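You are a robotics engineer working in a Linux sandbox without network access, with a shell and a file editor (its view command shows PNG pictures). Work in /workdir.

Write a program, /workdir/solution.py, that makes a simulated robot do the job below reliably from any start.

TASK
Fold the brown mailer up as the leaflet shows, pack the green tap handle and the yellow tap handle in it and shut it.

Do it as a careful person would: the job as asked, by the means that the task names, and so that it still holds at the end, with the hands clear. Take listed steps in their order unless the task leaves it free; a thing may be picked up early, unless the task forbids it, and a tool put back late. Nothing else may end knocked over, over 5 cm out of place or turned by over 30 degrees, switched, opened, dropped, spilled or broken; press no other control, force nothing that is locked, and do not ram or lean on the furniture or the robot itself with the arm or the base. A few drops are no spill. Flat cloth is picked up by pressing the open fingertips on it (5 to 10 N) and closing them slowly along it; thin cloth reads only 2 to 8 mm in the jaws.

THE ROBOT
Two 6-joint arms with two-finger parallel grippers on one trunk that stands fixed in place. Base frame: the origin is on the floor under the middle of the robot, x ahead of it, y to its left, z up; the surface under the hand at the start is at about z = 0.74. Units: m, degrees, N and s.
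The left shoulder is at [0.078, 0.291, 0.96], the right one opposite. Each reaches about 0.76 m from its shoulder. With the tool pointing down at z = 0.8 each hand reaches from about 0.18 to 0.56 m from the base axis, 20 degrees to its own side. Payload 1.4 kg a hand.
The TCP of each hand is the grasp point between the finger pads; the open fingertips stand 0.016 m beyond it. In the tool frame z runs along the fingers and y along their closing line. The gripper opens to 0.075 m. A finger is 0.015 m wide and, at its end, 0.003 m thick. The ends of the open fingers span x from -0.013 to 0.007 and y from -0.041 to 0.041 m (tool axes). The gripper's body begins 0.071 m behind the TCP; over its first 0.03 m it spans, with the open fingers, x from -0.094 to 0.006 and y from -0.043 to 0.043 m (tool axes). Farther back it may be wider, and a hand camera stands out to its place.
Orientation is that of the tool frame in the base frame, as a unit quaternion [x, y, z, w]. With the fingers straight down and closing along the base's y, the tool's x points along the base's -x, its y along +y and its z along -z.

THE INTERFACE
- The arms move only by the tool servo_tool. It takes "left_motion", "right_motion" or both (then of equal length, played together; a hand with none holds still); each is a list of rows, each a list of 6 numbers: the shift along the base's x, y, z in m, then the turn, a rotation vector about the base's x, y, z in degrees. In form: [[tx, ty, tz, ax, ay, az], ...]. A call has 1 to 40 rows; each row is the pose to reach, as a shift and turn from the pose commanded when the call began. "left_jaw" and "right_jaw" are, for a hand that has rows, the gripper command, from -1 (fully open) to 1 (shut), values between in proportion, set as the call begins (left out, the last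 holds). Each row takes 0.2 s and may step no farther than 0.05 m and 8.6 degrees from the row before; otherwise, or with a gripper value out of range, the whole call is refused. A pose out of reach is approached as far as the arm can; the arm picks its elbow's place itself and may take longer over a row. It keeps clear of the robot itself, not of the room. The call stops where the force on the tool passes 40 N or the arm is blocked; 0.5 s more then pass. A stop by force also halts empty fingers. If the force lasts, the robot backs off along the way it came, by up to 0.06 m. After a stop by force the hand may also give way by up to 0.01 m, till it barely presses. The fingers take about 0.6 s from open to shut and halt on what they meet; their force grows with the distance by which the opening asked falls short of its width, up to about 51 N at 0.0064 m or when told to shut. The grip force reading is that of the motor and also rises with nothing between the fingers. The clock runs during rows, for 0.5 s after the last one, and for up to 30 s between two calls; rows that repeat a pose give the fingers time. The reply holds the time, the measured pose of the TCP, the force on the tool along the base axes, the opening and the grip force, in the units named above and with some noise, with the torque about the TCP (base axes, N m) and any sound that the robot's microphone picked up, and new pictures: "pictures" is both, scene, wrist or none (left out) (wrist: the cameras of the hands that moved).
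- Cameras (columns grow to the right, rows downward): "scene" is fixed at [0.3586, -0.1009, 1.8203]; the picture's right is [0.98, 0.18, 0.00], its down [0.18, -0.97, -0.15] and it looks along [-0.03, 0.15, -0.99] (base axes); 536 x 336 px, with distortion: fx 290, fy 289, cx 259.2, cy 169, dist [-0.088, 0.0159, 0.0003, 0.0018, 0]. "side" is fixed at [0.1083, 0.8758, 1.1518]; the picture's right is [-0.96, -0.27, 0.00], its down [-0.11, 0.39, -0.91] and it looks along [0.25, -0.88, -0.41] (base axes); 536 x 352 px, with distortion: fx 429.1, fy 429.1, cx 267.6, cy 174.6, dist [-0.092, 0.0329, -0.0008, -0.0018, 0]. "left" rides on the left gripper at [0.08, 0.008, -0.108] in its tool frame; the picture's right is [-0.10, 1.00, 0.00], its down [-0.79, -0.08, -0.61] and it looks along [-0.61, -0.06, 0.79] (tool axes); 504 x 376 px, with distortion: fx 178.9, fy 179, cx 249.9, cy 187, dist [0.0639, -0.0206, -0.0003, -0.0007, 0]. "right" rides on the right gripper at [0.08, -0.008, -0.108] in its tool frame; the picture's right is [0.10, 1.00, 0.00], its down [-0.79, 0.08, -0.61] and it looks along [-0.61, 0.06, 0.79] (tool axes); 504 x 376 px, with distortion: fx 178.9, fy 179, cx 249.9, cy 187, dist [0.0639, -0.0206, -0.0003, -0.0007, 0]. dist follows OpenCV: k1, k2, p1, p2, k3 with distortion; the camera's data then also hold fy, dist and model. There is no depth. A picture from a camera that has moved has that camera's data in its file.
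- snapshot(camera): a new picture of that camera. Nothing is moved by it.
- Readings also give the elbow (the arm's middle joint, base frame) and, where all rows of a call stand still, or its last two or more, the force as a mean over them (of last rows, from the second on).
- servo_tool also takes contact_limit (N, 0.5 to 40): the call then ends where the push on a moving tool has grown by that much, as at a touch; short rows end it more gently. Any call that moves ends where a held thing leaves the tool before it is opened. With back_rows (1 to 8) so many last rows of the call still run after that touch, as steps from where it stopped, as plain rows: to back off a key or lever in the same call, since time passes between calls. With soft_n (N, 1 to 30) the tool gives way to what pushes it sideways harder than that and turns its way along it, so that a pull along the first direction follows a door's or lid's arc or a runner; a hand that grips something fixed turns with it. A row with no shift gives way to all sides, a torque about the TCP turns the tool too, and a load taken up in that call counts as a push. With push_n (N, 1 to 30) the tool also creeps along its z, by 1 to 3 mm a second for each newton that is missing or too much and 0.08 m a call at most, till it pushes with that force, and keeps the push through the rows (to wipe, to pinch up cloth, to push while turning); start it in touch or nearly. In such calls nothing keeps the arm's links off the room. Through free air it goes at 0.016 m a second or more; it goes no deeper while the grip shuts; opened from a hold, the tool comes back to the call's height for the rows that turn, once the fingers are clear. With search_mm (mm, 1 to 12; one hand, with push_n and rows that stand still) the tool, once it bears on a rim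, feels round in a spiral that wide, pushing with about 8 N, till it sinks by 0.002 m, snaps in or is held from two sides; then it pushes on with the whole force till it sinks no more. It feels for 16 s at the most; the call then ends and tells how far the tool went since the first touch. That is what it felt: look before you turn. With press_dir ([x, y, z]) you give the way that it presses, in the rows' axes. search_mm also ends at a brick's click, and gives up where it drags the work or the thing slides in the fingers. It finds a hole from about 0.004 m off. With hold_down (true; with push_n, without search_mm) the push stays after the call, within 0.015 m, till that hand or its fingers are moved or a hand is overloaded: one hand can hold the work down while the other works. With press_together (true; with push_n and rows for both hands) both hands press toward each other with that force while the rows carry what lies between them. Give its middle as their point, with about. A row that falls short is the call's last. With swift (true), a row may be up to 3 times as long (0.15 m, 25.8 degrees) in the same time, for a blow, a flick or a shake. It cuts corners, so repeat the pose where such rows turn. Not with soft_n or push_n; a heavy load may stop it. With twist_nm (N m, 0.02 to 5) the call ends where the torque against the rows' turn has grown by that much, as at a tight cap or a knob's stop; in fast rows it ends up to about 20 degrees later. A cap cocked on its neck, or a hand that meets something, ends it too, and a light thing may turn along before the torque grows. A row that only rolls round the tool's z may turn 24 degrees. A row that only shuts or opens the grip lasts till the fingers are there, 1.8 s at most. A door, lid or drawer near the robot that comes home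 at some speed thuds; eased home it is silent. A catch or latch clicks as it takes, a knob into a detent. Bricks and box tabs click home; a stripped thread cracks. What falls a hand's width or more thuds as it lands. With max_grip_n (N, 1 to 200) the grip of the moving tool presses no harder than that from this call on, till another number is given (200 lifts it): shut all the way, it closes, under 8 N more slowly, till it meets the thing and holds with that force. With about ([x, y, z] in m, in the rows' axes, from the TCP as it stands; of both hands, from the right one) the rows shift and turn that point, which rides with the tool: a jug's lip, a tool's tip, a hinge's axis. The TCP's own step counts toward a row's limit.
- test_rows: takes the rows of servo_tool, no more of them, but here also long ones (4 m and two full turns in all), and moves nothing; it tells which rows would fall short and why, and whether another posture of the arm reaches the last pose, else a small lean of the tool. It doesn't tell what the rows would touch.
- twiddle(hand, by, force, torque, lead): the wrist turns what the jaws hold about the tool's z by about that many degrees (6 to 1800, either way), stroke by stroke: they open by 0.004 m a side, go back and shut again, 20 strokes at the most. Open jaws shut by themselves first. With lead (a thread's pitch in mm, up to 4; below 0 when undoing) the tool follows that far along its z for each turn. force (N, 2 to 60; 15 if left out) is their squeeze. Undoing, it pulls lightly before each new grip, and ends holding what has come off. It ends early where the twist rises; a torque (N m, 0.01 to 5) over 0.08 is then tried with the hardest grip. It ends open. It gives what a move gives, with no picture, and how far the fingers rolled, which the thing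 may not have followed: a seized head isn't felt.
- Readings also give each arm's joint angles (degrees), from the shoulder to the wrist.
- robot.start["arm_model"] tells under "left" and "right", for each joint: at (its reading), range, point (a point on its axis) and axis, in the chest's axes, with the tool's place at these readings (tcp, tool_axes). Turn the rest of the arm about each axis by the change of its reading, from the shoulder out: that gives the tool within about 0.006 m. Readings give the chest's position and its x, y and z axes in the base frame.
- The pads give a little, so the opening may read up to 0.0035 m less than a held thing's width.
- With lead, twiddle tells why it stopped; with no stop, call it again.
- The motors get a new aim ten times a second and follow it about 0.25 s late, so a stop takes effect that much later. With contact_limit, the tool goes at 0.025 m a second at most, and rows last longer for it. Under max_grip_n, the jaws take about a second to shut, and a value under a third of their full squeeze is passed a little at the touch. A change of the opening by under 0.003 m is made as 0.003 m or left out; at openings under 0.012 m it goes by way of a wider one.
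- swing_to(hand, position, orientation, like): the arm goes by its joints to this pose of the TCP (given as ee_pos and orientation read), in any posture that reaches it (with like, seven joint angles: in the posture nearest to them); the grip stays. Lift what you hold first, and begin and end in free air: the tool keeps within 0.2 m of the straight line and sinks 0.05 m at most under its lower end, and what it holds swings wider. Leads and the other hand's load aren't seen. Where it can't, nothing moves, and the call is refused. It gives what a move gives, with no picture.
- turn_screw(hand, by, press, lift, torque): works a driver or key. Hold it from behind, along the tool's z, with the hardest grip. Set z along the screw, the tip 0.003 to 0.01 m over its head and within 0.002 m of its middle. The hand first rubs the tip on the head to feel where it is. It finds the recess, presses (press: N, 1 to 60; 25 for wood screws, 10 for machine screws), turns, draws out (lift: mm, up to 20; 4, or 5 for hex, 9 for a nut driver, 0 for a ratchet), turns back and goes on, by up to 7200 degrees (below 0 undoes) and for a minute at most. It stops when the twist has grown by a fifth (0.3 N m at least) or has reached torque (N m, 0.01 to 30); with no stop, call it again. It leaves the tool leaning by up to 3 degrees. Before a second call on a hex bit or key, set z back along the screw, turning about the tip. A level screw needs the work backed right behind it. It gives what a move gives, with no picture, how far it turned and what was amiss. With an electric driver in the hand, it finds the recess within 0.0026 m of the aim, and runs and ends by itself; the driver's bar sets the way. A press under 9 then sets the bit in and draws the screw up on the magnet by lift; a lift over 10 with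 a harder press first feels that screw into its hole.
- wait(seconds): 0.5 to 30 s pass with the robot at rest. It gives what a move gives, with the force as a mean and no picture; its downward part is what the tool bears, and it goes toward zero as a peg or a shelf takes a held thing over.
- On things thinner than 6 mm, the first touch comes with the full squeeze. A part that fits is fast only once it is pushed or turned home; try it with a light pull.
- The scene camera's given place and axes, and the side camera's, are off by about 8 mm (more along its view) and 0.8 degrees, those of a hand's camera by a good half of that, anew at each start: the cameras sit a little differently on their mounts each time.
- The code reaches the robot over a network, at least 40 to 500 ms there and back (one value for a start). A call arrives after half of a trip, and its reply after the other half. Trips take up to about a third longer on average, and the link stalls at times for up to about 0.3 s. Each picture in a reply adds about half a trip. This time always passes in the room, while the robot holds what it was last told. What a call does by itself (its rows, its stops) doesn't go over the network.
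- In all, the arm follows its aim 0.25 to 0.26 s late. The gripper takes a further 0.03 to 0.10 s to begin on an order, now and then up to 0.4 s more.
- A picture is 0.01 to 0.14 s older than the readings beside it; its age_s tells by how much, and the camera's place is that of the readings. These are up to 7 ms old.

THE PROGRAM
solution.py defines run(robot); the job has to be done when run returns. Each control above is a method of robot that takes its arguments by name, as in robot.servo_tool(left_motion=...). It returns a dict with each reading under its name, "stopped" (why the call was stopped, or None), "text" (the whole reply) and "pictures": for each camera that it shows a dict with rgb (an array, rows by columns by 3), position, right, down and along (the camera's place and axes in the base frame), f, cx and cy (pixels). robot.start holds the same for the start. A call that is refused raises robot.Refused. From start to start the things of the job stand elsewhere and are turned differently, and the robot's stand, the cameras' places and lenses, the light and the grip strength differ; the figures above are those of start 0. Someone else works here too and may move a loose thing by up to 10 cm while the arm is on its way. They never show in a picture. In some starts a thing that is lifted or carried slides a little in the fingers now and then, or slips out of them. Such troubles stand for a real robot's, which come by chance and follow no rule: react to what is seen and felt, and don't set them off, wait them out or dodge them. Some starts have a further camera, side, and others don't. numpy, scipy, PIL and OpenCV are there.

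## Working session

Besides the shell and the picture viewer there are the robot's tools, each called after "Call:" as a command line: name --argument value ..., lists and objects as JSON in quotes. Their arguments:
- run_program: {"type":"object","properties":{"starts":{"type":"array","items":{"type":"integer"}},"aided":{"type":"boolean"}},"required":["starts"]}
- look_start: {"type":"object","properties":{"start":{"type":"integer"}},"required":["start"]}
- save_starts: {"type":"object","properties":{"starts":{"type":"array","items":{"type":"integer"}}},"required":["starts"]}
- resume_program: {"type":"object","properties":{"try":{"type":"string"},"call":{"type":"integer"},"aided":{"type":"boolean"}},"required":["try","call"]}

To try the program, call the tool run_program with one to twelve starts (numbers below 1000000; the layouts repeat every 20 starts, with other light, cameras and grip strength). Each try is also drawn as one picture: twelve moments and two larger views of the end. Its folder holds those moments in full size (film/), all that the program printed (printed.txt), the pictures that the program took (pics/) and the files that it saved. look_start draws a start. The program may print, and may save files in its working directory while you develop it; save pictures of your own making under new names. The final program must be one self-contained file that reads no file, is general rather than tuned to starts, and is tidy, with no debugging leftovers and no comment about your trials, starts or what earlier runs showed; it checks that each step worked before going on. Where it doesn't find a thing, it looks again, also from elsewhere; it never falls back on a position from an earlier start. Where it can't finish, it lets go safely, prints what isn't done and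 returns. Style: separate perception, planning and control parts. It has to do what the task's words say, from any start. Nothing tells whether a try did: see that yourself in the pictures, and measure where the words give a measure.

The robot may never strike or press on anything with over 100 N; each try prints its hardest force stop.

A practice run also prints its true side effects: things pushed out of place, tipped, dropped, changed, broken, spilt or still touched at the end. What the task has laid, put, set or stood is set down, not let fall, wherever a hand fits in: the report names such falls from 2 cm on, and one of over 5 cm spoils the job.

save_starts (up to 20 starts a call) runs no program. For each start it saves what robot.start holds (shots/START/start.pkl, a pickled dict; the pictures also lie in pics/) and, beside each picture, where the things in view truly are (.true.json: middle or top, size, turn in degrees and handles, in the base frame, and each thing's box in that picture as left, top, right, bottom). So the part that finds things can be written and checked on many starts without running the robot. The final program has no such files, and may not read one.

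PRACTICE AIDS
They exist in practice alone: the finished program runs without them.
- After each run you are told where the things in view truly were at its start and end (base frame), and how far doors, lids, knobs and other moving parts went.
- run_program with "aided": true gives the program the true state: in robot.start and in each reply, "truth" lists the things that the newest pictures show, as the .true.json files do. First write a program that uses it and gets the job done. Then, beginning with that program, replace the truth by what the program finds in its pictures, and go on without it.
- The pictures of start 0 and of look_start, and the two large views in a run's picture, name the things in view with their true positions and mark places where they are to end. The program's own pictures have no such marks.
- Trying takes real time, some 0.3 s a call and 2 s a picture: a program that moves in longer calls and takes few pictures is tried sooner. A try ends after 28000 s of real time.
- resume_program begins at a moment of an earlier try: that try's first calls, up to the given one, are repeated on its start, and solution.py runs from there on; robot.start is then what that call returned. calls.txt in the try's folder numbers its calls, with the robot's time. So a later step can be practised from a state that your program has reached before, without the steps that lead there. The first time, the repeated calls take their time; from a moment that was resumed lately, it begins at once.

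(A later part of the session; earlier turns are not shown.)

```bash
cd /workdir; cat src/47_moves.py
```

```text
# Moves at the mailer are planned in its frame for the left hand, and mirrored for the right one.
MIRROR = {"left": np.eye(4), "right": np.diag([1.0, -1.0, 1.0, 1.0])}
BOX = {"back": 90.0, "front": 90.0, **{f"{hand} {name}": angle for hand in HANDS for name, angle in (
    ("outer", 90.0), ("top", 83.0), ("inner", 97.0), ("front ear", 90.0), ("back ear", 90.0))}}


def leaning(out, back=0.0, spin=0.0):
    """Axes of a tool that points down, is spun (90 puts its camera outboard) and leans outward and to the lid."""
    return rotation([-out, back, 0]) @ rotation([0, 0, -spin]) @ DOWN


def touching(lean, point, direction=-UP, force=0.0, clear=0.0):
    """The step at which shut fingers push on a surface at this point, or stand clear of it."""
    matrix, direction = leaning(*lean), unit(direction)
    lead = np.abs(direction @ matrix[:, :2]) @ [5.5, 2.3] + clear
    return Step(placed(matrix, point - direction * lead), direction * force)


def pushing(panel, folds, spot, lean, force=0.0, clear=0.0):
    """The step at which shut fingers push on a panel's outer face, at a spot of the flat blank."""
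    t = panel_poses(folds)[panel]
    return touching(lean, carry(t, [*spot, 0]), t[:3, 2], force, clear)


def aside(hand):
    """A pose in the base frame in which a hand is out of the way."""
    return placed(leaning(0, 0, 20 * SIDE[hand]), (280, 520 * SIDE[hand], TABLE_Z + 220))


def searching(hand):
    """Poses in the base frame from which a hand's camera sees its side of the table."""
    return [placed(leaning(0, -25), (x, y * SIDE[hand], TABLE_Z + 230)) for x, y in ((400, 420), (400, 180), (290, 300))]


def lookout(hand, place):
    """A pose in the base frame from which a hand's camera sees all of the mailer."""
    return placed(leaning(25 * SIDE[hand]),
                  (np.clip(place[0, 3] + 30, 340, 450), np.clip(place[1, 3], -60, 60) + 170 * SIDE[hand], TABLE_Z + 175))


# Looks at the flat blank: the lean, then the place of the fingertips.
CALIBRATION_LOOKS = [placed(leaning(*look[:3]), look[3:]) for look in (
    (25, 0, 0, 30, 170, 175), (0, -25, -20, 60, 130, 110), (5, -10, 0, 30, 190, 75), (45, -10, 0, 50, 170, 75),
    (35, 20, 30, 70, 90, 90), (0, -5, 50, 40, 30, 100), (30, -30, 85, 0, 60, 85), (10, 0, 100, 60, 90, 120),
    (40, 0, 90, 20, 40, 100), (35, 0, -50, 40, 100, 120))]

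# Ways to hold the mailer down: the lean, the spot, the force and the opening.
HOLDS = {"lid": ((40, 0, 90), (160, 15), 20, JAW_SPAN), "front wall": ((28, 0, 90), (-84, 10), 16, 0),
         "floor's front": ((30, -20, 90), (-32, -10), 18, 0), "floor's back": ((25, -5, 90), (24, 20), 18, 0),
         "floor's side": ((35, 0, 90), (0, 55), 18, 0)}


def poking(hand, points):
    """Ways for shut fingers to go along points on the table, the upright ones first.
    Fingers that point the way they go would dig in."""
    x, y, _ = points.mean(axis=0) - (80, 290 * SIDE[hand], 0)
    outward = (unit(np.diff(points[:-1], axis=0)) @ unit((x, y, 0))).max()
    return [[placed(rotation([0, 0, np.degrees(np.arctan2(y, x))]) @ leaning(0, -lean, spin), point) for point in points]
            for lean in range(0, 50, 7) if outward * sin(lean) < 0.15 for spin in (90 * SIDE[hand], -90 * SIDE[hand])]


BLANK_POINTS = mailer_points({})[::5] * [1, 1, 0]
BLANK_MIDDLE = BLANK_POINTS.mean(axis=0)
FRICTION_RADIUS = np.linalg.norm(BLANK_POINTS - BLANK_MIDDLE, axis=1).mean()
# Spots on straight edges of the flat blank, and the ways into the card from there.
EDGE_SPOTS = np.array([[(x, y * s, 0), (u, v * s, 0)] for s in (1, -1) for x, y, u, v in (
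    (235, 88.5, 0, -1), (172, 144, 0, -1), (28, RIM_Y, 0, -1), (-28, RIM_Y, 0, -1), (-77, 146, 0, -1),
    (47, 205, -1, 0), (-47, 205, 1, 0), (BLANK_END, 15, -1, 0), (BLANK_END, 55, -1, 0),
    (FRONT_EDGE, 30, 1, 0), (FRONT_EDGE, 90, 1, 0))], float)


def nudges(place, goal, fits):
    """Pushes on the flat blank's edge that keep it in places where it fits, the most useful ones first:
    the points of the fingertip and where the blank ends. It turns about a point beyond its middle."""
    found = []
    for spot, inward in EDGE_SPOTS:
        lever = np.cross(spot - BLANK_MIDDLE, inward)[2]
        pivot = BLANK_MIDDLE + np.cross(UP, inward) * FRICTION_RADIUS ** 2 / lever
        stride = turn_about(pivot, np.degrees(15 * lever / (lever ** 2 + FRICTION_RADIUS ** 2)) * UP)
        end, points = place, [carry(place, spot - 22 * inward), carry(place, spot - 4 * inward)]
        while len(points) < 14 and fits(end @ stride):
            end = end @ stride
            points.append(carry(end, spot - 4 * inward))
            found.append((np.array(points + [carry(end, spot - 12 * inward)]), end))
    centre = pose(None, BLANK_MIDDLE)
    return sorted(found, key=lambda nudge: apart(nudge[1] @ centre, goal @ centre))


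SLIDING_TOLERANCES = np.array([7.0, 16.0, 2.5])


def pushing_spots(motion, flat):
    """Two spots at the card's edge, each after the one beside it at which the fingertip comes down.
    In the notches beside the wings, the fingertips cage the flat blank; else they push on the side flaps."""
    if flat:
        return np.array([[(120, 135 * s, 0), (114, 113 * s, 0)] for s in (1, -1)])
    speeds = np.array([carry(motion, (0, 205 * s, 0))[0] for s in (1, -1)])
    return np.array([[(x * way, 205 * s, 0) for x in (60.7, 49.7)]
                     for s, way in zip((1, -1), np.where(speeds + 0.4 * speeds[::-1] > 0, -1, 1))])


def sliding(place, goal, flat):
    """Steps in the base frame for both hands, which push the card to a goal by its edges.
    The first step and the last one are beside the card."""
    start, change = place_of(place), place_of(goal) - place_of(place)
    places = [planar(*(start + share * change))
              for share in np.linspace(0, 1, int((np.linalg.norm(change[:2]) + 2.5 * abs(change[2])) / 7) + 3)]
    paths = {}
    for (hand, side), (beside, spot) in zip(SIDE.items(), pushing_spots(inverse(places[0]) @ places[1], flat)):
        points = np.array([carry(place, beside), *(carry(t, spot) for t in places), carry(goal, beside)])
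        back = -np.clip((points[:, 0].max() - 400) / 6, 0, 32)
        ways = np.diff(points, axis=0, prepend=points[:1])
        paths[hand] = [Step(touching(((14 if flat else 6) * side, back, 90 * side - yaw_of(t)), point).pose,
                            1.2 * way / max(np.linalg.norm(way), 1.5) - 2.5 * UP)
                       for point, t, way in zip(points, (place, *places, goal), ways)]
    return paths


FLICK_OPENING = 58.0


class Flap:
    """A flat flap that a fingertip flicks up by its edge, so that the fingers can then scoop it up."""

    def __init__(self, panel, edge, flick_x, flick_lean, scoop_x, scoop_lean, scoop_opening, scoop_height, scoop_depth):
        self.panel, self.edge, self.flick_x, self.flick_lean = panel, edge, flick_x, flick_lean
        self.scoop_x, self.scoop_lean, self.opening = scoop_x, scoop_lean, scoop_opening
        self.height, self.depth = scoop_height, scoop_depth

    def nail(self, beyond, z, push=(0, 0, 0), roll=0.0):
        """The open hand with its outboard fingertip so far beyond the edge."""
        return Step(placed(rotation([roll, 0, 0]) @ leaning(*self.flick_lean), (self.flick_x, self.edge + beyond, z),
                           FLICK_OPENING / 2, 5), push)

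    def rim(self, hand, folds):
        """How far out and how high the flap's edge is."""
        return np.abs(carry(panel_poses(folds)[f"{hand} {self.panel}"], (self.scoop_x, self.edge * SIDE[hand], 0))[1:])

    def scooping(self, y, z):
        """Poses of the leaning hand that take the edge between its fingers."""
        low = max(self.height, z - 0.55 * self.opening * sin(self.scoop_lean[0]))
        return [placed(leaning(*self.scoop_lean), (self.scoop_x, y + beyond, low + above), self.opening / 2)
                for beyond, above in ((26, 27), (20, 9), (16, 0), (-self.depth, 0))]


class Wing(Flap):
    def __init__(self):
        super().__init__("wing", 144.0, 169, (12, -16), 169, (50, 0), 30, 3, 8)
        self.grasp = placed(leaning(50), (self.scoop_x, WING_Y + 28 * cos(40), CARD / 2 + 28 * sin(40)))

    def flick(self, z, force):
        length = self.edge - WING_Y
        arc = [self.nail((length - 3) * cos(a) - length, z + length * sin(a), (0, force * (a / 100 - 1), 0))
               for a in range(4, 41, 4)]
        return [self.nail(-4, z, (0, -3, -4)), self.nail(-3, z, (0, -force, -6))], arc


class SideFlap(Flap):
    """The outer wall, its top and the inner wall of one side."""

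    def __init__(self):
        super().__init__("inner", RIM_Y, -26, (10, -18), -8, (50, -12), 36, 5, 14)
        self.grasp = self.held(4, 38)

    def flick(self, z, force):
        """The hand rolls along with the flap, or the edge would slip off the fingertip."""
        keys = [(3, force, 4, 0), (20, force, 18, 12), (40, force - 1, 34, 21), (60, 7.5, 48, 25), (72, 7, 54, 25)]
        arc = [self.nail(62 * cos(a) - 65, z + 62 * sin(a), (0, -push * cos(way), -push * sin(way)), roll)
               for a, push, way, roll in between(keys, 4)]
        return [self.nail(-4, z, (0, -3, -4)), self.nail(-3, z, (0, -force, -6))], arc

    def held(self, outer, top):
        """The fingers pinch the inner wall."""
        t = panel_poses({"left outer": outer, "left top": top})["left inner"]
        return placed(leaning(min(90 - outer - top, 50), -12), carry(t, (self.scoop_x, INNER_Y + 34, CARD / 2)))

    def raising(self):
        return ([self.held(*key) for key in between([(8, 37), (50, 30), (92, 8)], 6)]
                + [self.held(*key) for key in between([(86, 10), (50, 25)], 6)])

    def behind(self, outer, force=0.0, clear=0.0, height=52):
        """Shut fingers push on the outer wall."""
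        return pushing("left outer", {"left outer": outer}, (self.scoop_x, OUTER_Y + height), (56, -12, 0), force, clear)

    def rolling(self):
        """Openings and steps with which the inboard finger rolls the inner wall over, while the other one keeps
        the outer wall up. It first presses close to the top, which would else stay unfolded."""
        for rolled, reach, lean, opening, force, way in (
                (28, 11, 56, 20, 2, 35), (42, 12, 52, 24, 12, 58), (68, 12, 46, 29, 14, 70), (100, 11, 38, 34, 13, 86),
                (96, 13, 38, 36, 3, 90), (88, 28, 30, 48, 2, 88), (90, 42, 18, 54, 2.5, 90), (103, 42, 10, 51, 3, 103),
                (116, 42, 5, 48, 3, 116), (128, 42, 2, 43, 3, 128), (140, 42, 0, 38, 3, 140)):
            top = min(0.77 * rolled if rolled < 45 else 0.9 * rolled, 90)
            t = panel_poses({"left outer": 90, "left top": top, "left inner": rolled - top})["left inner"]
            yield opening, Step(placed(leaning(lean, 0.15 * lean - 20), carry(t, (self.scoop_x, INNER_Y + reach, -1.2)),
                                       -opening / 2 - 1.15), (0, -force * cos(way), -force * sin(way)))
        for opening, z in ((28, 24), (19, 22)):
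            yield opening, Step(self.astride(opening, z))

    def astride(self, opening, z):
        return placed(leaning(0, -20), (self.scoop_x, 105 - opening / 2, z))


WING, SIDE_FLAP = Wing(), SideFlap()


def swinging(grasp, crease, angles, force=0.0):
    """Steps with which a hand that holds the wing swings all beyond the front or the back crease up."""
    return [Step(turn_about(np.array([crease, 0, CARD / 2]), (0, -a, 0)) @ grasp,
                 np.array([-sin(a), 0, cos(a)]) * force * min(a / 15, 1)) for a in angles]


def wall_steps(wall, keys, spacing=5):
    """Steps that push on a wall. A key: angle, way up the wall, y, lean (three numbers), force, clearance."""
    x, way = (BACK_X, 1) if wall == "back" else (FRONT_X, -1)
    return [pushing(wall, {wall: k[0]}, (x + way * k[1], k[2]), k[3:6], *k[6:]) for k in between(keys, spacing)]


def back_wall_moves(angle):
    """Under the raised lid, up with it, down along its back to the wall, over with that, and back."""
    under = (angle, 178, 72, 66, -18, 16, 0, 10)
    return (wall_steps("back", [(angle, 178, 175, 62, -18, 16, 0, 10), under]),
            wall_steps("back", [under, (40, 178, 72, 66, -12, 12, 0.3, 8), (70, 178, 72, 62, 0, 12, 1.4, 4),
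                                (110, 178, 74, 42, 22, 32, 1.4, 0)]),
            wall_steps("back", [(110, r, 89 - r / 12, 40, 26, 33, 250 / r, 0) for r in (150, 120, 95, 75, 57)]),
            wall_steps("back", [(110, 57, 84, 40, 26, 33, 4.5, 0), (120, 57, 84, 37, 26, 35, 7, 0),
                                (156, 56, 84, 30, 30, 35, 10, 0)], 4),
            wall_steps("back", [(146, 54, 84, 34, 30, 35, 5, 0), (125, 52, 84, 56, 24, 30, 2, 0),
                                (100, 52, 84, 72, 12, 20, 0, 0)], 4))


def front_wall_moves(angle):
    """To behind the front wall, up and over with it, and back."""
    keys = [(angle, 52, 62, 22, -34, 80, 0, 12), (60, 50, 62, 18, -38, 82, 3.5, 3), (90, 50, 62, 22, -34, 82, 5, 0),
            (156, 50, 76, 35, -20, 88, 5.5, 0)]
    return (wall_steps("front", [(angle, 70, 62, 22, -34, 80, 0, 14)])[0],
            wall_steps("front", keys[:1] + [key for key in keys[1:] if key[0] > angle + 10]),
            wall_steps("front", [(156, 50, 76, 35, -20, 88, 2, 0), (110, 50, 72, 28, -28, 85, 1, 0),
                                 (68, 50, 66, 22, -34, 82, 0, 0)]))


# Keys for folding an ear in: its angle, the lean (three numbers), the force.
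EAR_KEYS = {"back": [(-10, 54, 14, 24, 0.3), (30, 56, 8, 22, 1.3), (60, 54, -10, 22, 1.4), (90, 49, -20, 35, 1.4),
                     (125, 42, -24, 68, 1.5), (170, 26, -28, 95, 1.7)],
            "front": [(0, 28, -32, 92, 0.3), (30, 42, -28, 112, 1.3), (60, 49, -20, 120, 1.4), (90, 48, 0, 105, 1.4),
                      (125, 45, 6, 80, 1.5), (170, 28, 12, 82, 1.7)]}


def ear_moves(wall, angle):
    """To behind the ear of a wall that stands at this angle, round with it, and back.
    The fingertips push low down, so that the wall does not rise and jam the ear on the side's flap."""
    def on_ear(ear, *lean, force=0.0, clear=0.0):
        spot = (BACK_X + 14 if wall == "back" else FRONT_X - 14, EAR_Y + 36)
        return pushing(f"left {wall} ear", {wall: angle + 4 * cos(ear), f"left {wall} ear": ear}, spot, lean, force, clear)

    keys = EAR_KEYS[wall]
    return (on_ear(*keys[0][:4], clear=16), [on_ear(*key[:4], force=key[4]) for key in between(keys, 8)],
            [on_ear(*key[:4]) for key in between(keys[:2:-1] + [(65, *keys[3][1:])], 8)])


def on_ears(front, back, force=0.0, clear=0.0):
    """The opening and the step with which the heels of the fingers lie on the top edges of the two ears on the
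    hand's own side, when the walls stand at these angles."""
    a, b = (np.array([way * (BACK_X + 51 * cos(angle) - 36 * sin(angle)), EAR_Y, 51 * sin(angle) + 36 * cos(angle)])
            for way, angle in ((-1, front), (1, back)))
    x, _, z = b - a
    tool = placed(rotation([0, -np.degrees(np.arctan2(z, x)), 0]) @ leaning(44, 0, -90),
                  (a + b) / 2 + (2, 0, CARD / 2 + clear), along=-17)
    return np.hypot(x, z) - 2, Step(drawn_back(tool, -14), -force * UP)


# Ways to hold the box by a wall: the pose, and the most that the wall reads in the jaws.
WALL_GRIPS = {"near wall": (placed(leaning(16, 0, 90), (FRONT_X, 36, 46)), 4.5),
              "side wall": (SIDE_FLAP.astride(10, 28), 11.0)}


def lid_work(holder):
    """Where a hand holds the box so that the other one reaches the lid best."""
    return planar(376, -4 * SIDE[holder], SIDE[holder])


def lid_panels(lid, tuck=0.0):
    return panel_poses({**BOX, "lid": lid, "tuck": tuck})


def on_tuck(lid, tuck, lag=0.0, x=246, clear=-CARD / 2, opening=0.0):
    """The hand at the tuck flap's side edge: it pinches it or, when open, has the rear finger behind it."""
    t = lid_panels(lid, tuck)["tuck"]
    matrix = rotation([0, -lag, 0]) @ t[:3, :3] @ axes((-cos(62), -sin(62), 0), (-sin(62), cos(62), 0))
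    return placed(matrix, carry(t, (x, 62, -clear)), opening / 2 * np.sign(matrix[0, 1]))


def tuck_moves(lid):
    """To behind the tuck flap, up with the lid, and round with the flap and back."""
    hooks = [(lid, 8 - lid, 14)] + [key for key in ((-30, 36, 0), (-10, 12, 0), (0, 4, 0)) if key[0] > lid]
    return ([on_tuck(angle, 0, lag, 240, clear, 50) for angle, lag, clear in hooks], on_tuck(-5, 0, 4),
            [on_tuck(*key) for key in ((-12, 20), (-20, 45), (-28, 70), (-34, 95), (-38, 112), (-25, 88), (-10, 70),
                                       (12, 50), (0, 50), (-10, 52))])


WING_OPENING = 54.0
WING_AXES = axes((-cos(54), -sin(54), 0), (sin(54), -cos(54), 0))


def behind_wing(lid, wing, force=0.0, clear=0.0):
    """The front finger of the open hand pushes on a wing of the upright lid."""
    t, normal = lid_panels(lid)["lid"], np.array([0, -sin(wing), cos(wing)])
    point = np.array([154, WING_Y + 35 * cos(wing), CARD / 2 + 35 * sin(wing)])
    return Step(t @ placed(WING_AXES, point - normal * (4 + clear) - UP * (WING_OPENING / 2 + 1.2)),
                t[:3, :3] @ normal * force)


def wing_pushes(lid):
    """Stretches of steps that take a wing round. The lid gives way to the push, first forward and then back."""
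    return [[behind_wing(np.interp(angle, [0, 25, 60, 90, 145], [lid, 8, 6, 0, -7]), angle, min(1 + angle / 40, 3.5))
             for angle in (end - 20, end - 10, end)] for end in (30, 60, 90, 120, 145)]


def round_wing(depth):
    """The fingers stand on both sides of the lid and the folded wing."""
    return lid_panels(0)["lid"] @ placed(WING_AXES, (154, WING_Y - 32, depth))


def backstop(force=0.0, clear=0.0):
    return pushing("back", BOX, (BACK_X + 42, 20), (46, 20, 25), force, clear)


CREASE_STIFFNESS = 3.2
TUCK_REST = 52.0
# Keys for leading the tuck flap in: the lid's angle, the flap's, and the fingertips' ways from the crease between them.
CLASP_KEYS = [(46, 76, 46, 24), (46, 92, 42, 27), (46, 104, 38, 29), (46, 112, 35, 31), (47, 119, 33, 31)]
# Keys for pressing the lid down: its angle, the hand's lean, the force and the opening.
PRESS_KEYS = [(66, -30, 3.5, 44), (69, -22, 4, 49), (73, -15, 4.5, 55), (80, -12, 5, 60), (91, -8, 9, 60)]


def lid_spot(panel, way, lid, tuck=0.0):
    return carry(lid_panels(lid, tuck)[panel], (TUCK_X + way, -16, 0))


def over_lid(lean):
    return rotation([0, lean, 0]) @ leaning(18, 0, 90)


def on_flap(lid, tuck, force=0.0, clear=0.0):
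    """The front fingertip of the open hand pushes on the tuck flap, which brings the lid down."""
    matrix = over_lid(-14)
    inward = lid_panels(lid, tuck)["tuck"][:3, 2]
    return Step(placed(matrix, lid_spot("tuck", 41, lid, tuck) - clear * inward, -31 * np.sign(matrix[0, 1])),
                force * inward)


def on_lid(lid, lean, force, opening):
    """The rear fingertip of the open hand presses the lid down."""
    matrix = over_lid(lean)
    return Step(placed(matrix, lid_spot("lid", -30, lid), opening / 2 * np.sign(matrix[0, 1])), -force * UP)


def clasping(lid, tuck, on_flap, on_top):
    """The opening and the step with which the rear fingertip holds the lid and the front one bends the tuck flap."""
    panels, length = lid_panels(lid, tuck), TUCK_X - LID_X
    front, rear = lid_spot("tuck", on_flap, lid, tuck), lid_spot("lid", -on_top, lid)
    bending = CREASE_STIFFNESS * (tuck - TUCK_REST) / on_flap
    holding = (CREASE_STIFFNESS * (0.42 * lid + 7) - bending * (on_flap + length * cos(tuck))) / (length - on_top)
    x, _, z = rear - front
    return np.hypot(x, z), Step(placed(over_lid(-np.degrees(np.arctan2(z, x))), (front + rear) / 2),
                                bending * panels["tuck"][:3, 2] + max(holding, 0) * panels["lid"][:3, 2])


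HOVER = 78 * UP
CARRY_HEIGHT = 14.0


def handle_grasps():
    """Poses of the tool in a handle's frame, the upright ones first. The fingers' heels stay off the handle."""
    return [placed(rotation([0, 0, flip]) @ rotation([0, pitch, 0]) @ DOWN, (12, 0, 5))
            for pitch in (0, -12, 12, -24) for flip in (0, 180)]


def fetching(hand, place):
    """Points along which a fingertip pushes a handle broadside toward its berth."""
    across = place[:3, 1] * np.sign(place[:3, 1] @ (berths(hand)[0][1] - place)[:3, 3])
    return carry(place, (8, 0, 0)) + np.outer((-48, 68, 58), across)


def berths(hand):
    """Ways to end with a handle beside the room that the folding needs."""
    return [[planar(400, 415 * SIDE[hand], yaw, TABLE_Z + z) for z in (CARRY_HEIGHT, 0)] for yaw in (0, 180)]


def packings(hand, box):
    """Ways to end with a handle in the box: from beside it, up, over the side wall and down along a long wall."""
    x, tilt = (22, 9) if hand == "left" else (-16, -7)
    ways = []
    for yaw in (90, -90):
        inside = pose(rotation([0, -tilt, 0]), (x, 0, CARD + 2)) @ planar(0, 0, yaw, 0)
        ways.append([box @ place for place in (planar(-10, 225 * SIDE[hand], yaw, CARRY_HEIGHT),
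                                               planar(-10, 225 * SIDE[hand], yaw, 82),
                                               shifted(inside, inside[:3, :3] @ HOVER), inside)])
    return ways


def carrying(place, goal):
    """Ways for a handle from its place to a goal: lifted a little and turned one way round or the other."""
    start, change = place_of(place), place_of(goal[0]) - place_of(place)
    for turn in (wrap(change[2]), wrap(change[2]) - 360 * np.sign(wrap(change[2]))):
        yield [planar(*(start + share * np.r_[change[:2], turn]), TABLE_Z + CARRY_HEIGHT)
               for share in np.linspace(0, 1, 12, endpoint=False)] + goal


def turning(way):
    return np.abs(wrap(np.diff([yaw_of(stop) for stop in way]))).sum()
```

```bash
cd /workdir; cat src/58_job.py
```

```text
class Job(Bench):
    """The steps of the job."""

    def find_things(self):
        self.rig.move({hand: [aside(hand)] for hand in HANDS}, jaws=dict.fromkeys(HANDS, JAW_SPAN), free=True)
        self.leaflet = None
        self.place = self.search("the mailer", HANDS, lambda view: find_blank(view, (400, 0, 0), (260, 300, 180)), 0.2)

        def leaflet(view):
            view.hide([carry(self.place, points) for points in PANEL_POINTS.values()], 2)
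            return find_leaflet(view)

        self.leaflet = self.search("the leaflet", HANDS, leaflet, 0.4)
        for colour in HANDLES:
            place, fit = find_handle(self.look("scene"), colour)
            if fit > 0.25:
                self.handles[colour] = place

    def calibrate(self):
        """Measures the errors of the arms and the cameras by looking at the flat blank."""
        before = self.place
        middle = planar(np.clip(self.place[0, 3], 320, 380), np.clip(self.place[1, 3], -60, 60), 0)
        views = {hand: [] for hand in HANDS}
        for hand in HANDS:
            for look in CALIBRATION_LOOKS:
                with suppress(Unreachable):
                    self.travel(hand, middle @ MIRROR[hand] @ look @ MIRROR[hand])
                    views[hand].append(self.rig.look(hand))
            self.step_aside(hand)
        scene = self.rig.look("scene")
        after = find_blank(scene, place_of(before), (120, 120, 30))[0]
        if apart(before, after) > 20:
            raise Trouble("the mailer has been moved")
        offsets, mounts, self.place = calibrate_arms(self.rig.arms, views, self.place)
        for hand, arm in self.rig.arms.items():
            arm.chain, arm.mount = arm.chain.corrected(offsets[hand]), mounts[hand]
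        self.rig.scene = calibrate_fixed(scene, self.place)
        self.calibrated_at = self.place
        correction = self.place @ inverse(after)
        self.leaflet = correction @ self.leaflet
        self.handles = {colour: correction @ place for colour, place in self.handles.items()}

    def take_bearings(self):
        self.find_things()
        self.calibrate()

    # ---- the handles ----

    def plan_carry(self, colour, goals):
        """A grasp, and the places by which the handle goes from where it lies to the end of one of the goals."""
        hand, place = HANDLES[colour], self.handles[colour]
        router = self.router(hand, JAW_SPAN, carry(self.leaflet, LEAFLET_POINTS))
        for grasp in handle_grasps():
            for way in sorted((way for goal in goals for way in carrying(place, goal)), key=turning):
                tools = [shifted(place @ grasp, HOVER), place @ grasp] + [stop @ grasp for stop in way]
                if router.allows(self.rig.arms[hand].q, tools + [shifted(tools[-1], HOVER)]):
                    return grasp, way
        return None, None

    def pick(self, colour, goals):
        """Takes hold of a handle, after a last look at it from just above."""
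        hand = HANDLES[colour]
        for _ in range(8):
            self.locate(colour)
            grasp, way = self.plan_carry(colour, goals)
            if grasp is None:
                if not self.poke(hand, fetching(hand, self.handles[colour]), 7 * UP, 0 * UP):
                    raise Trouble(f"the {colour} handle is out of reach")
                continue
            tool = self.handles[colour] @ grasp
            if row_count(self.rig.arms[hand].target, shifted(tool, HOVER), 20, 10) == 1:
                break
            self.travel(hand, shifted(tool, HOVER), JAW_SPAN)
        else:
            raise Trouble(f"the {hand} hand does not get over the {colour} handle")
        self.rig.move({hand: [shifted(tool, 28 * UP)]}, jaws={hand: JAW_SPAN}, free=True)
        self.rig.settle(hand)
        self.rig.move({hand: [tool]}, speed=8)
        self.pinch(hand, f"the {colour} handle", HANDLE_WIDTH - 7, HANDLE_WIDTH + 5)
        return grasp, way

    def regauge(self, colour, grasp):
        """The grasp as the hand's camera shows it: a handle may slide in the fingers."""
        hand = HANDLES[colour]
        held = self.rig.arms[hand].pose @ inverse(grasp)
        view, lying = self.rig.look(hand), planar(*place_of(held))
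        view.pose = lying @ inverse(held) @ view.pose
        place, fit = find_handle(view, colour, lying[:3, 3], 90)
        slid = place_of(inverse(lying) @ place)
        return shifted(grasp, (-slid[0], 0, 0)) if fit > 0.33 and abs(slid[2]) < 20 else grasp

    def move_handle(self, colour, goals, release):
        """Carries a handle low over the table, sets it down and lets go by opening the fingers so wide."""
        hand = HANDLES[colour]
        grasp, way = self.pick(colour, goals)
        self.laden.add(hand)
        for stops, speed in ((way[:1], 8), (way[1:12], 20), (way[12:-1], 20), (way[-2:-1], 8)):
            self.rig.move({hand: [stop @ grasp for stop in stops]}, speed=speed)
            if self.rig.arms[hand].opening < HANDLE_WIDTH / 2:
                raise Trouble(f"the {colour} handle has slipped out of the fingers")
            self.handles[colour] = planar(*place_of(stops[-1]))
            grasp = self.regauge(colour, grasp)
        self.rig.settle(hand)
        self.rig.move({hand: [way[-1] @ grasp]}, speed=8)
        self.rig.grip(hand, release)
        self.laden.remove(hand)
        self.rig.move({hand: [shifted(way[-1] @ grasp, way[-1][:3, :3] @ HOVER)]}, speed=12)
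        self.locate(colour)

    def parked(self, colour):
        return colour in self.handles and np.all(
            np.abs(carry(self.handles[colour], HANDLE_POINTS)[:, :2] - berths(HANDLES[colour])[0][-1][:2, 3]) < (110, 45))

    def packed(self, colour):
        return np.all(np.abs(carry(inverse(self.place) @ self.handles[colour], HANDLE_POINTS)[:, :2]) < (64, 100))

    def park_handles(self):
        """Lays the handles beside the room that the folding needs."""
        for colour, hand in HANDLES.items():
            if not self.parked(colour):
                self.move_handle(colour, berths(hand), JAW_SPAN)
                self.step_aside(hand)
            if not self.parked(colour):
                raise Trouble(f"the {colour} handle is not where it was to be laid")

    def pack_handles(self):
        for colour, hand in HANDLES.items():
            self.survey(hand)
            self.locate(colour)
            if not self.packed(colour):
                self.step_aside(*HANDS)
                self.move_handle(colour, packings(hand, self.place), HANDLE_WIDTH + 7)
                self.survey(hand)
            if not self.packed(colour):
                raise Trouble(f"the {colour} handle is not in the box")

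    # ---- moving the mailer ----

    def room_to_leaflet(self):
        """The least x of the leaflet's foot straight ahead of the robot."""
        foot = carry(self.leaflet, LEAFLET_POINTS[LEAFLET_POINTS[:, 2] == 0])
        return foot[np.argsort(np.abs(foot[:, 1]))[:20], 0].min()

    def slide(self, goal, leeway):
        """Slides the mailer to a place straight ahead of the robot, to within so many tolerances."""
        flat = self.folds["back"] < 10
        for _ in range(8):
            if not flat:
                goal[1, 3] = self.place[1, 3]
            error = np.abs((place_of(goal) - place_of(self.place)) / SLIDING_TOLERANCES).max()
            if error < leeway:
                return
            leeway += 0.25 * (error < 2)
            paths = sliding(self.place, goal, flat)
            for hand, path in paths.items():
                self.travel(hand, shifted(path[0].pose, 70 * UP), 0)
            self.rig.move({hand: [shifted(path[0].pose, 8 * UP)] for hand, path in paths.items()}, free=True)
            self.rig.settle(*HANDS)
            self.rig.move({hand: [path[0].pose, *path[:2]] for hand, path in paths.items()}, speed=4)
            self.rig.follow({hand: path[2:-1] + [Step(path[-2].pose, path[0].push)] * 4 for hand, path in paths.items()},
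                            speed=15, most=3, rows=3, gain=(0.8, 0.8, 0))
            self.rig.move({hand: [path[-1], path[-1].pose, shifted(path[-1].pose, 70 * UP)]
                           for hand, path in paths.items()}, speed=12)
            self.place = goal.copy()
            self.look_out("left")
            self.survey("right")
        raise Trouble("the mailer does not follow the fingertips")

    def blank_goal(self):
        """The blank is to lie short of the leaflet and clear of the trunk, with all that is pressed down on the table."""
        room, pressed = self.room_to_leaflet(), 95 if self.folds["back"] < 45 else 56
        return planar(np.clip(room - BLANK_END - 14, 312, max(338, room - TABLE_DEPTH + pressed)), 0, -2.5)

    def square_blank(self, leeway=1.0):
        self.slide(self.blank_goal(), leeway)

    def nudge_blank(self):
        """Pushes the flat blank toward its goal with one fingertip, which turns it too."""
        edge = self.room_to_leaflet() - TABLE_DEPTH
        things = cKDTree(np.vstack([carry(self.leaflet, LEAFLET_POINTS)]
                                   + [carry(place, HANDLE_POINTS) for place in self.handles.values()]))

        def room(place):
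            points = carry(place, BLANK_POINTS)
            return np.array([things.query(points, distance_upper_bound=99)[0].min() - 32, points[:, 0].min() - edge + 45])

        least = np.minimum(room(self.place), 0)
        for points, end in nudges(self.place, self.blank_goal(), lambda place: np.all(room(place) >= least)):
            if points[:, 0].min() > edge + 20 and any(self.poke(hand, points, 0 * UP, -2.5 * UP) for hand in
                                                      sorted(HANDS, key=lambda hand: -SIDE[hand] * points[:, 1].mean())):
                self.place = self.search("the mailer", HANDS, lambda view: find_blank(view, place_of(end), (96, 96, 42)), 0.2)
                return
        raise Trouble("no fingertip can push the mailer toward its place")

    def lay_blank_out(self):
        """Brings the blank before the robot, lid away. A calibration holds best near where the blank lay for it."""
        for count in range(24):
            if apart(self.place, self.blank_goal()) < (130 if count else 200):
                break
            self.nudge_blank()
        else:
            raise Trouble("the mailer does not come round")
        if apart(self.calibrated_at, self.place) > 200:
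            self.calibrate()
        self.square_blank()

    def box_goal(self):
        """With its lid raised, the mailer has room farther from the robot."""
        return planar(min(self.room_to_leaflet() - 168, 426), 0, 0)

    def lead_box(self, hand, place):
        """Slides the box by its near wall."""
        self.hold_wall(hand, "near wall")
        grip = WALL_GRIPS["near wall"][0]
        self.go(hand, [self.local(hand)])
        self.place = place
        self.follow(hand, [shifted(grip, UP)] * 3, speed=8, most=3)
        self.go(hand, [Step(grip, -10 * UP)])

    def bring_back(self):
        """Returns a box that has drifted to where both arms can work at it."""
        if apart(self.place, self.box_goal()) > 55:
            hand = "left" if self.place[1, 3] > 0 else "right"
            self.step_aside(OTHER[hand])
            self.survey(hand)
            self.lead_box(hand, self.box_goal())
            self.look_out(hand)
            self.survey(OTHER[hand])

    # ---- folding ----

    def flick(self, hand, flap, force):
        """Bends a flat flap up by pushing on its edge with a fingertip, so that it stays a little raised."""
        def nail():
            return carry(self.local(hand, measured=True), (5, FLICK_OPENING / 2, TIP_Z)) - [0, flap.edge, 0]

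        self.approach(hand, flap.nail(20, 40), FLICK_OPENING)
        self.go(hand, [flap.nail(8, 12)], free=True)
        self.rig.settle(hand)
        self.go(hand, [flap.nail(8, -2), flap.nail(8, -2, (0, 0, -2))], speed=3)
        bite, arc = flap.flick(nail()[2], force)
        self.go(hand, bite, speed=3)
        self.go(hand, arc, speed=3)
        _, beyond, z = nail()
        self.go(hand, [flap.nail(beyond + 3, z + 2), flap.nail(10, z + 8)], speed=8)

    def scoop(self, hand, flap, what):
        """Gets the lower finger under a raised flap and pinches it."""
        far, near, level, under = flap.scooping(*flap.rim(hand, self.folds))
        self.approach(hand, far, flap.opening)
        self.go(hand, [near], speed=15, free=True)
        self.rig.settle(hand)
        self.go(hand, [level], speed=4, free=True)
        self.rig.settle(hand)
        self.go(hand, [under, flap.grasp], speed=4)
        self.pinch(hand, what)

    def crease_walls(self):
        """Swings the blank up by a wing, first at the front wall's crease and then at the back wall's."""
        worker, holder = "right", "left"
        self.square_blank(leeway=3.2)
        self.hold(holder, "lid")
        self.survey(worker)
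        if self.folds["right wing"] < 10:
            self.flick(worker, WING, 12)
            self.survey(worker, {"right wing": 22})
            self.require("right wing", 8)
        self.scoop(worker, WING, "a wing")
        self.survey(holder, {"right wing": 40})
        if self.folds["front"] < 12:
            self.hold(holder, "front wall")
            grasp = self.local(worker)
            self.go(worker, swinging(grasp, FRONT_X, range(5, 71, 5), 1.5) + swinging(grasp, FRONT_X, range(65, 29, -5)),
                    speed=12)
            self.let_go(holder)
            self.go(worker, swinging(grasp, FRONT_X, range(25, -1, -5)), speed=12)
            self.survey(holder, {"front": 28})
            self.require("front", 12)
        self.hold(holder, "floor's front")
        self.survey()
        grasp = self.local(worker)
        self.go(worker, swinging(grasp, BACK_X, range(5, 71, 5), 2.2) + swinging(grasp, BACK_X, range(65, 31, -5)),
                speed=8)
        self.rig.grip(worker, 40)
        self.withdraw(worker, back=55)
        self.survey(worker, {"back": 27, "lid": 0, "right wing": 27})
        self.require("back", 12)

    def raise_back_wall(self):
        """Bends the back wall far over, so that it springs back to upright. The holder bends the lid away."""
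        worker, holder = "right", "left"
        self.square_blank(leeway=3.2)
        self.hold(holder, "floor's front")
        under, up, down, over, back = back_wall_moves(np.clip(self.folds["back"] + 0.65 * self.folds["lid"] - 2, 18, 30))
        self.approach(worker, under[0], 0)
        self.go(worker, under, speed=15)
        self.go(worker, up, speed=12)
        self.go(worker, down, speed=8)
        self.follow(worker, over)
        (out, _, spin), point, _, _ = HOLDS["floor's front"]
        for lean in (2, -12):
            self.go(holder, [touching((out, lean, spin), np.array([*point, CARD]), force=14)], spin=3)
        self.go(worker, back, speed=6)
        self.withdraw(worker, (15, 10, 0), (22, 80, 10), speed=10)
        self.look_out(holder)
        self.survey(worker, {"back": 78, "lid": -40})
        self.require("back", 62)

    def raise_front_wall(self):
        worker, holder = "right", "left"
        self.slide(self.box_goal(), leeway=1.0)
        self.hold(holder, "floor's back")
        self.survey(worker)
        behind, over, back = front_wall_moves(self.folds["front"])
        self.approach(worker, shifted(behind.pose, (0, 30, 70)), 0)
        self.go(worker, [behind], free=True)
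        self.follow(worker, over)
        self.go(worker, back, speed=8)
        self.withdraw(worker, (0, 10, 50))
        self.look_out(holder)
        self.survey(worker, {"front": 78})
        self.require("front", 62)

    def fold_ears(self, wall):
        for worker in ("right", "left"):
            ear = f"{worker} {wall} ear"
            if self.folds[ear] < 70:
                self.look_out(worker)
                self.hold(OTHER[worker], "floor's side")
                self.survey(worker)
                behind, fold, back = ear_moves(wall, self.folds[wall])
                self.approach(worker, shifted(behind.pose, (0, 35, 10)), 0)
                self.rig.settle(worker)
                self.go(worker, [behind], speed=12, free=True)
                self.follow(worker, fold, speed=6, most=2, rows=3)
                self.go(worker, back, speed=8)
                self.withdraw(worker, (0, 50, 25))
                self.survey(worker, {ear: 87, wall: self.folds[wall] - 3})
                self.require(ear, 70)

    def fold_back_ears(self):
        self.square_blank(leeway=3.2)
        self.fold_ears("back")

    def fold_front_ears(self):
        self.slide(self.box_goal(), leeway=3.2)
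        self.fold_ears("front")

    def raise_side(self, hand, force):
        """Bends a side's outer wall up, so that it stays half raised. The force is that on the flap's edge."""
        top, outer = f"{hand} top", f"{hand} outer"
        if SIDE_FLAP.rim(hand, self.folds)[1] < 12:
            self.flick(hand, SIDE_FLAP, force)
            self.survey(hand, {top: 25, f"{hand} inner": 2})
            self.require(top, 8)
        self.scoop(hand, SIDE_FLAP, "a side wall")
        self.go(hand, SIDE_FLAP.raising(), speed=10)
        self.rig.grip(hand, 40)
        self.withdraw(hand, (0, 50, 0), back=45)
        self.survey(hand, {outer: 36, top: 27})
        self.require(outer, 25)

    def press_ears(self, hand):
        """Presses on the ears on the hand's side and draws them together, until the front and back walls stand
        just short of upright: only then does a side wall fit between them and over the ears."""
        walls = np.array([self.folds["front"], self.folds["back"]])
        opening, above = on_ears(*walls, clear=60)
        self.approach(hand, above, opening)
        self.go(hand, [on_ears(*walls, clear=12)[1]], free=True)
        self.rig.settle(hand)
        self.go(hand, [on_ears(*walls, 2)[1], on_ears(*walls, 10)[1]], speed=3)
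        self.holds[hand] = "ears"
        aims = np.linspace(walls, (89, 89), 5)[1:]
        for _ in range(5):
            for aim in aims:
                opening, step = on_ears(*aim, 15)
                self.go(hand, [step], opening, speed=3, spin=3)
            self.survey(None, {"front": 87, "back": 87})
            short = 88.3 - np.array([self.folds["front"], self.folds["back"]])
            if np.abs(short).max() < 2:
                break
            aims = [np.clip(aim + np.clip(0.55 * short + 0.45 * short.mean(), -6, 6), 76, 101)]
        self.require("front", 85, 91.3)
        self.require("back", 85, 91.3)

    def fold_top(self, hand, keys):
        """Presses the top of an upright side wall over. A fingertip that comes too low slides off, and is set higher.
        Tells by how much."""
        (wide, touch), (wider, press) = keys
        for higher in (0, 6, 12):
            self.go(hand, [raised(touch, higher)], wide, speed=6)
            self.follow(hand, [raised(touch, higher)] * 3, most=4, rows=1, gain=(0.8, 0, 0.8))
            self.go(hand, [raised(press, higher)], wider, speed=6)
            _, inward, sunk = carry(self.local(hand), TIP) - carry(self.local(hand, measured=True), TIP)
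            if sunk - inward < 11:
                return higher
            self.go(hand, [shifted(touch.pose, (0, 10, -8)), shifted(touch.pose, (0, 8, higher + 6))], wide, speed=6)
        raise Trouble(f"the top of the {hand} wall does not fold")

    def roll_side(self, hand):
        """Pushes the outer wall up, rolls the inner wall over the ears and presses its tab home."""
        arm, clicks, keys = self.rig.arms[hand], self.rig.clicks, list(SIDE_FLAP.rolling())
        behind = SIDE_FLAP.behind(35, clear=6)
        self.approach(hand, shifted(behind.pose, (0, 50, 10)), 0)
        self.rig.settle(hand)
        self.go(hand, [behind] + [SIDE_FLAP.behind(angle, 2) for angle in range(44, 93, 8)]
                + [SIDE_FLAP.behind(87, 1, height=59)], speed=8)
        higher = self.fold_top(hand, keys[:2])
        for number, (opening, step) in enumerate(keys[2:]):
            self.go(hand, [raised(step, higher / (number + 1))], opening, speed=6)
            if number > 2 and abs(arm.miss[1]) > 12:
                raise Trouble(f"the {hand} wall does not roll over")
        for _ in range(4):
            self.go(hand, [SIDE_FLAP.astride(10, 28)], 0, speed=6, max_grip_n=200)
            self.rig.grip(hand, 0)
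            if arm.opening < 10:
                tool = self.local(hand, measured=True)
                self.go(hand, [tool, Step(tool, -14 * UP)])
                self.rig.grip(hand, 0, max_grip_n=6)
                self.go(hand, [Step(tool, -14 * UP)])
                self.go(hand, [self.local(hand, measured=True)])
            if self.rig.clicks > clicks:
                break
            self.rig.grip(hand, arm.opening + 5)
        else:
            raise Trouble(f"the tab of the {hand} wall does not click home")
        self.rig.grip(hand, 0, max_grip_n=200)
        self.go(hand, [Step(self.local(hand), -10 * UP)])
        self.holds[hand] = "side wall"
        self.locked |= {name for name in BOX if name.startswith((hand, *(("front", "back") if self.locked else ())))}
        self.folds.update({name: BOX[name] for name in self.locked})

    def roll_first_side(self):
        worker, holder = "left", "right"
        self.bring_back()
        if self.folds["left outer"] < 25:
            self.hold(holder, "floor's side")
            self.raise_side(worker, 8)
        self.look_out(worker)
        self.survey(holder)
        self.press_ears(holder)
        self.roll_side(worker)
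        self.let_go(holder)

    def roll_second_side(self):
        worker, holder = "right", "left"
        self.bring_back()
        self.hold_wall(holder, "side wall")
        self.survey(worker)
        if self.folds["right outer"] < 25:
            self.raise_side(worker, 11)
        self.roll_side(worker)
        self.let_go(worker)
        self.look_out(holder)

    # ---- shutting ----

    def fold_tuck(self):
        worker, holder = "left", "right"
        self.look_out(worker)
        self.survey(holder)
        self.lead_box(holder, lid_work(holder))
        self.survey(worker)
        hook, grasp, fold = tuck_moves(self.folds["lid"])
        self.approach(worker, shifted(hook[0], (-5, 55, 15)), 50)
        self.rig.settle(worker)
        self.go(worker, hook, speed=10)
        self.go(worker, [grasp], 0, speed=10)
        self.pinch(worker, "the tuck flap")
        self.go(worker, fold, speed=10)
        self.rig.grip(worker, 40)
        self.withdraw(worker, back=60)
        self.survey(worker, {"lid": -14, "tuck": 52})
        self.require("tuck", 35)

    def fold_wing(self, hand):
        """Pushes a wing round and squeezes it flat on the lid, so that it springs back to a right angle."""
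        lid = self.folds["lid"]
        self.approach(hand, drawn_back(behind_wing(lid, 0, clear=14).pose, 38), WING_OPENING)
        self.rig.settle(hand)
        self.go(hand, [behind_wing(lid, 0, clear=14), behind_wing(lid, 0)], speed=10)
        for stretch in wing_pushes(lid):
            self.follow(hand, stretch, most=3)
        for opening, depth in ((34, 8), (18, 4), (0, 3)):
            self.go(hand, [round_wing(depth)], opening, speed=6)
        self.pinch(hand, "a folded wing", 4.0, 9.0)
        self.go(hand, [behind_wing(0, 140)], WING_OPENING, speed=8)
        self.go(hand, [behind_wing(0, angle, clear=3) for angle in range(130, 69, -10)], speed=10)
        self.withdraw(hand, back=40)
        self.survey(hand, {f"{hand} wing": 97, "lid": -1})
        self.require(f"{hand} wing", 86)

    def fold_wings(self):
        for worker in HANDS:
            holder = OTHER[worker]
            if self.folds[f"{worker} wing"] < 86:
                if holder not in self.holds:
                    self.survey(worker)
                    self.lead_box(holder, lid_work(holder))
                    self.survey()
                self.fold_wing(worker)

    def back_box(self, hand):
        """Sets the fingertips against the back wall."""
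        self.approach(hand, shifted(backstop(clear=16).pose, (0, 60, 10)), 0)
        self.go(hand, [backstop(clear=12)], speed=15)
        self.rig.settle(hand)
        self.go(hand, [backstop(clear=-5)], speed=4)
        self.holds[hand] = "back wall"
        self.survey()

    def lead_tuck_in(self, worker, holder):
        """Brings the lid half down, bends the tuck flap until it will pass behind the front wall, and leads it in."""
        stop, rest = self.local(holder), (self.folds["lid"], self.folds["tuck"])
        self.approach(worker, on_flap(*rest, clear=28), 60)
        self.go(worker, [on_flap(*rest, clear=10)], speed=12, free=True, max_grip_n=9)
        self.rig.settle(worker)
        self.follow(worker, [on_flap(*key) for key in between([(*rest, 0.3), (43, rest[1] + 17, 1.2)], 6)],
                    speed=6, most=2, rows=3)
        self.survey(None, {"lid": 43, "tuck": 63})
        self.require("lid", 32, 58)
        for key in CLASP_KEYS:
            opening, step = clasping(*key)
            paths = {worker: [self.world(worker, step)],
                     holder: [self.world(holder, Step(stop, (-max(step.push[0] - 1, 0), 0, 0)))]}
            self.rig.move(paths, speed=5, jaws={worker: opening})
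            self.rig.follow({hand: path * 2 for hand, path in paths.items()}, most=3, rows=1)
        self.follow(worker, [clasping(angle, *key[1:])[1] for angle in (49, 51, 53, 55, 57, 59, 61, 63, 64, 64)], most=4)
        self.survey(None, {"lid": 64, "tuck": 110})
        self.require("lid", 60)
        self.rig.move({worker: [Step(self.rig.arms[worker].target, -3 * UP)], holder: [self.world(holder, stop)]})

    def shut_lid(self):
        """One hand backs the box while the other leads the tuck flap in and presses the lid down."""
        worker, holder = "right", "left"
        if self.folds["lid"] < 10:
            self.fold_wings()
            self.lead_box(holder, planar(362, 0, 0))
            self.let_go(holder)
            self.survey(worker)
        if self.folds["lid"] < 60:
            self.back_box(holder)
            self.lead_tuck_in(worker, holder)
        else:
            self.approach(worker, shifted(on_lid(self.folds["lid"], -12, 0, 60).pose, 30 * UP), 60)
        for key in PRESS_KEYS:
            if key[0] > min(self.folds["lid"] - 4, 90):
                self.go(worker, [on_lid(*key)], key[3], speed=4)
        self.withdraw(worker, (0, 0, 80), speed=8)
        self.rig.grip(worker, JAW_SPAN, max_grip_n=200)
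        self.let_go(holder)
        self.survey(worker, {"lid": 90, "tuck": 88})
        self.require("lid", 84)
        self.require("tuck", 75)
        self.step_aside(*HANDS)


STEPS = [("find the things and calibrate the arms", Job.take_bearings),
         ("lay the handles aside", Job.park_handles), ("square the blank up", Job.lay_blank_out),
         ("crease the front and back walls", Job.crease_walls), ("raise the back wall", Job.raise_back_wall),
         ("fold its ears in", Job.fold_back_ears), ("raise the front wall", Job.raise_front_wall),
         ("fold its ears in", Job.fold_front_ears),
         ("roll the left wall in", Job.roll_first_side), ("roll the right wall in", Job.roll_second_side),
         ("pack the handles", Job.pack_handles), ("fold the tuck flap", Job.fold_tuck),
         ("fold the wings", Job.fold_wings), ("shut the lid", Job.shut_lid)]

TRIES = 6


def persist(job, what, step):
    """Does a step. After a mishap the hands let go, and it is taken up again from what the pictures show."""
    mishaps = (Trouble, job.rig.robot.Refused, ValueError)
    for attempt in range(1, TRIES + 1):
        try:
            if attempt > 1 and job.calibrated_at is not None:
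                job.take_stock()
            step(job)
            return True
        except mishaps as trouble:
            print(f"Try {attempt} to {what}: {trouble}.")
            with suppress(*mishaps):
                job.release()
    return False


def run(robot):
    job = Job(Rig(robot))
    for number, (what, step) in enumerate(STEPS):
        if not persist(job, what, step):
            print("Not done: " + "; ".join(what for what, _ in STEPS[number:]) + ".")
            return
    print("The mailer is folded, packed and shut.")
```

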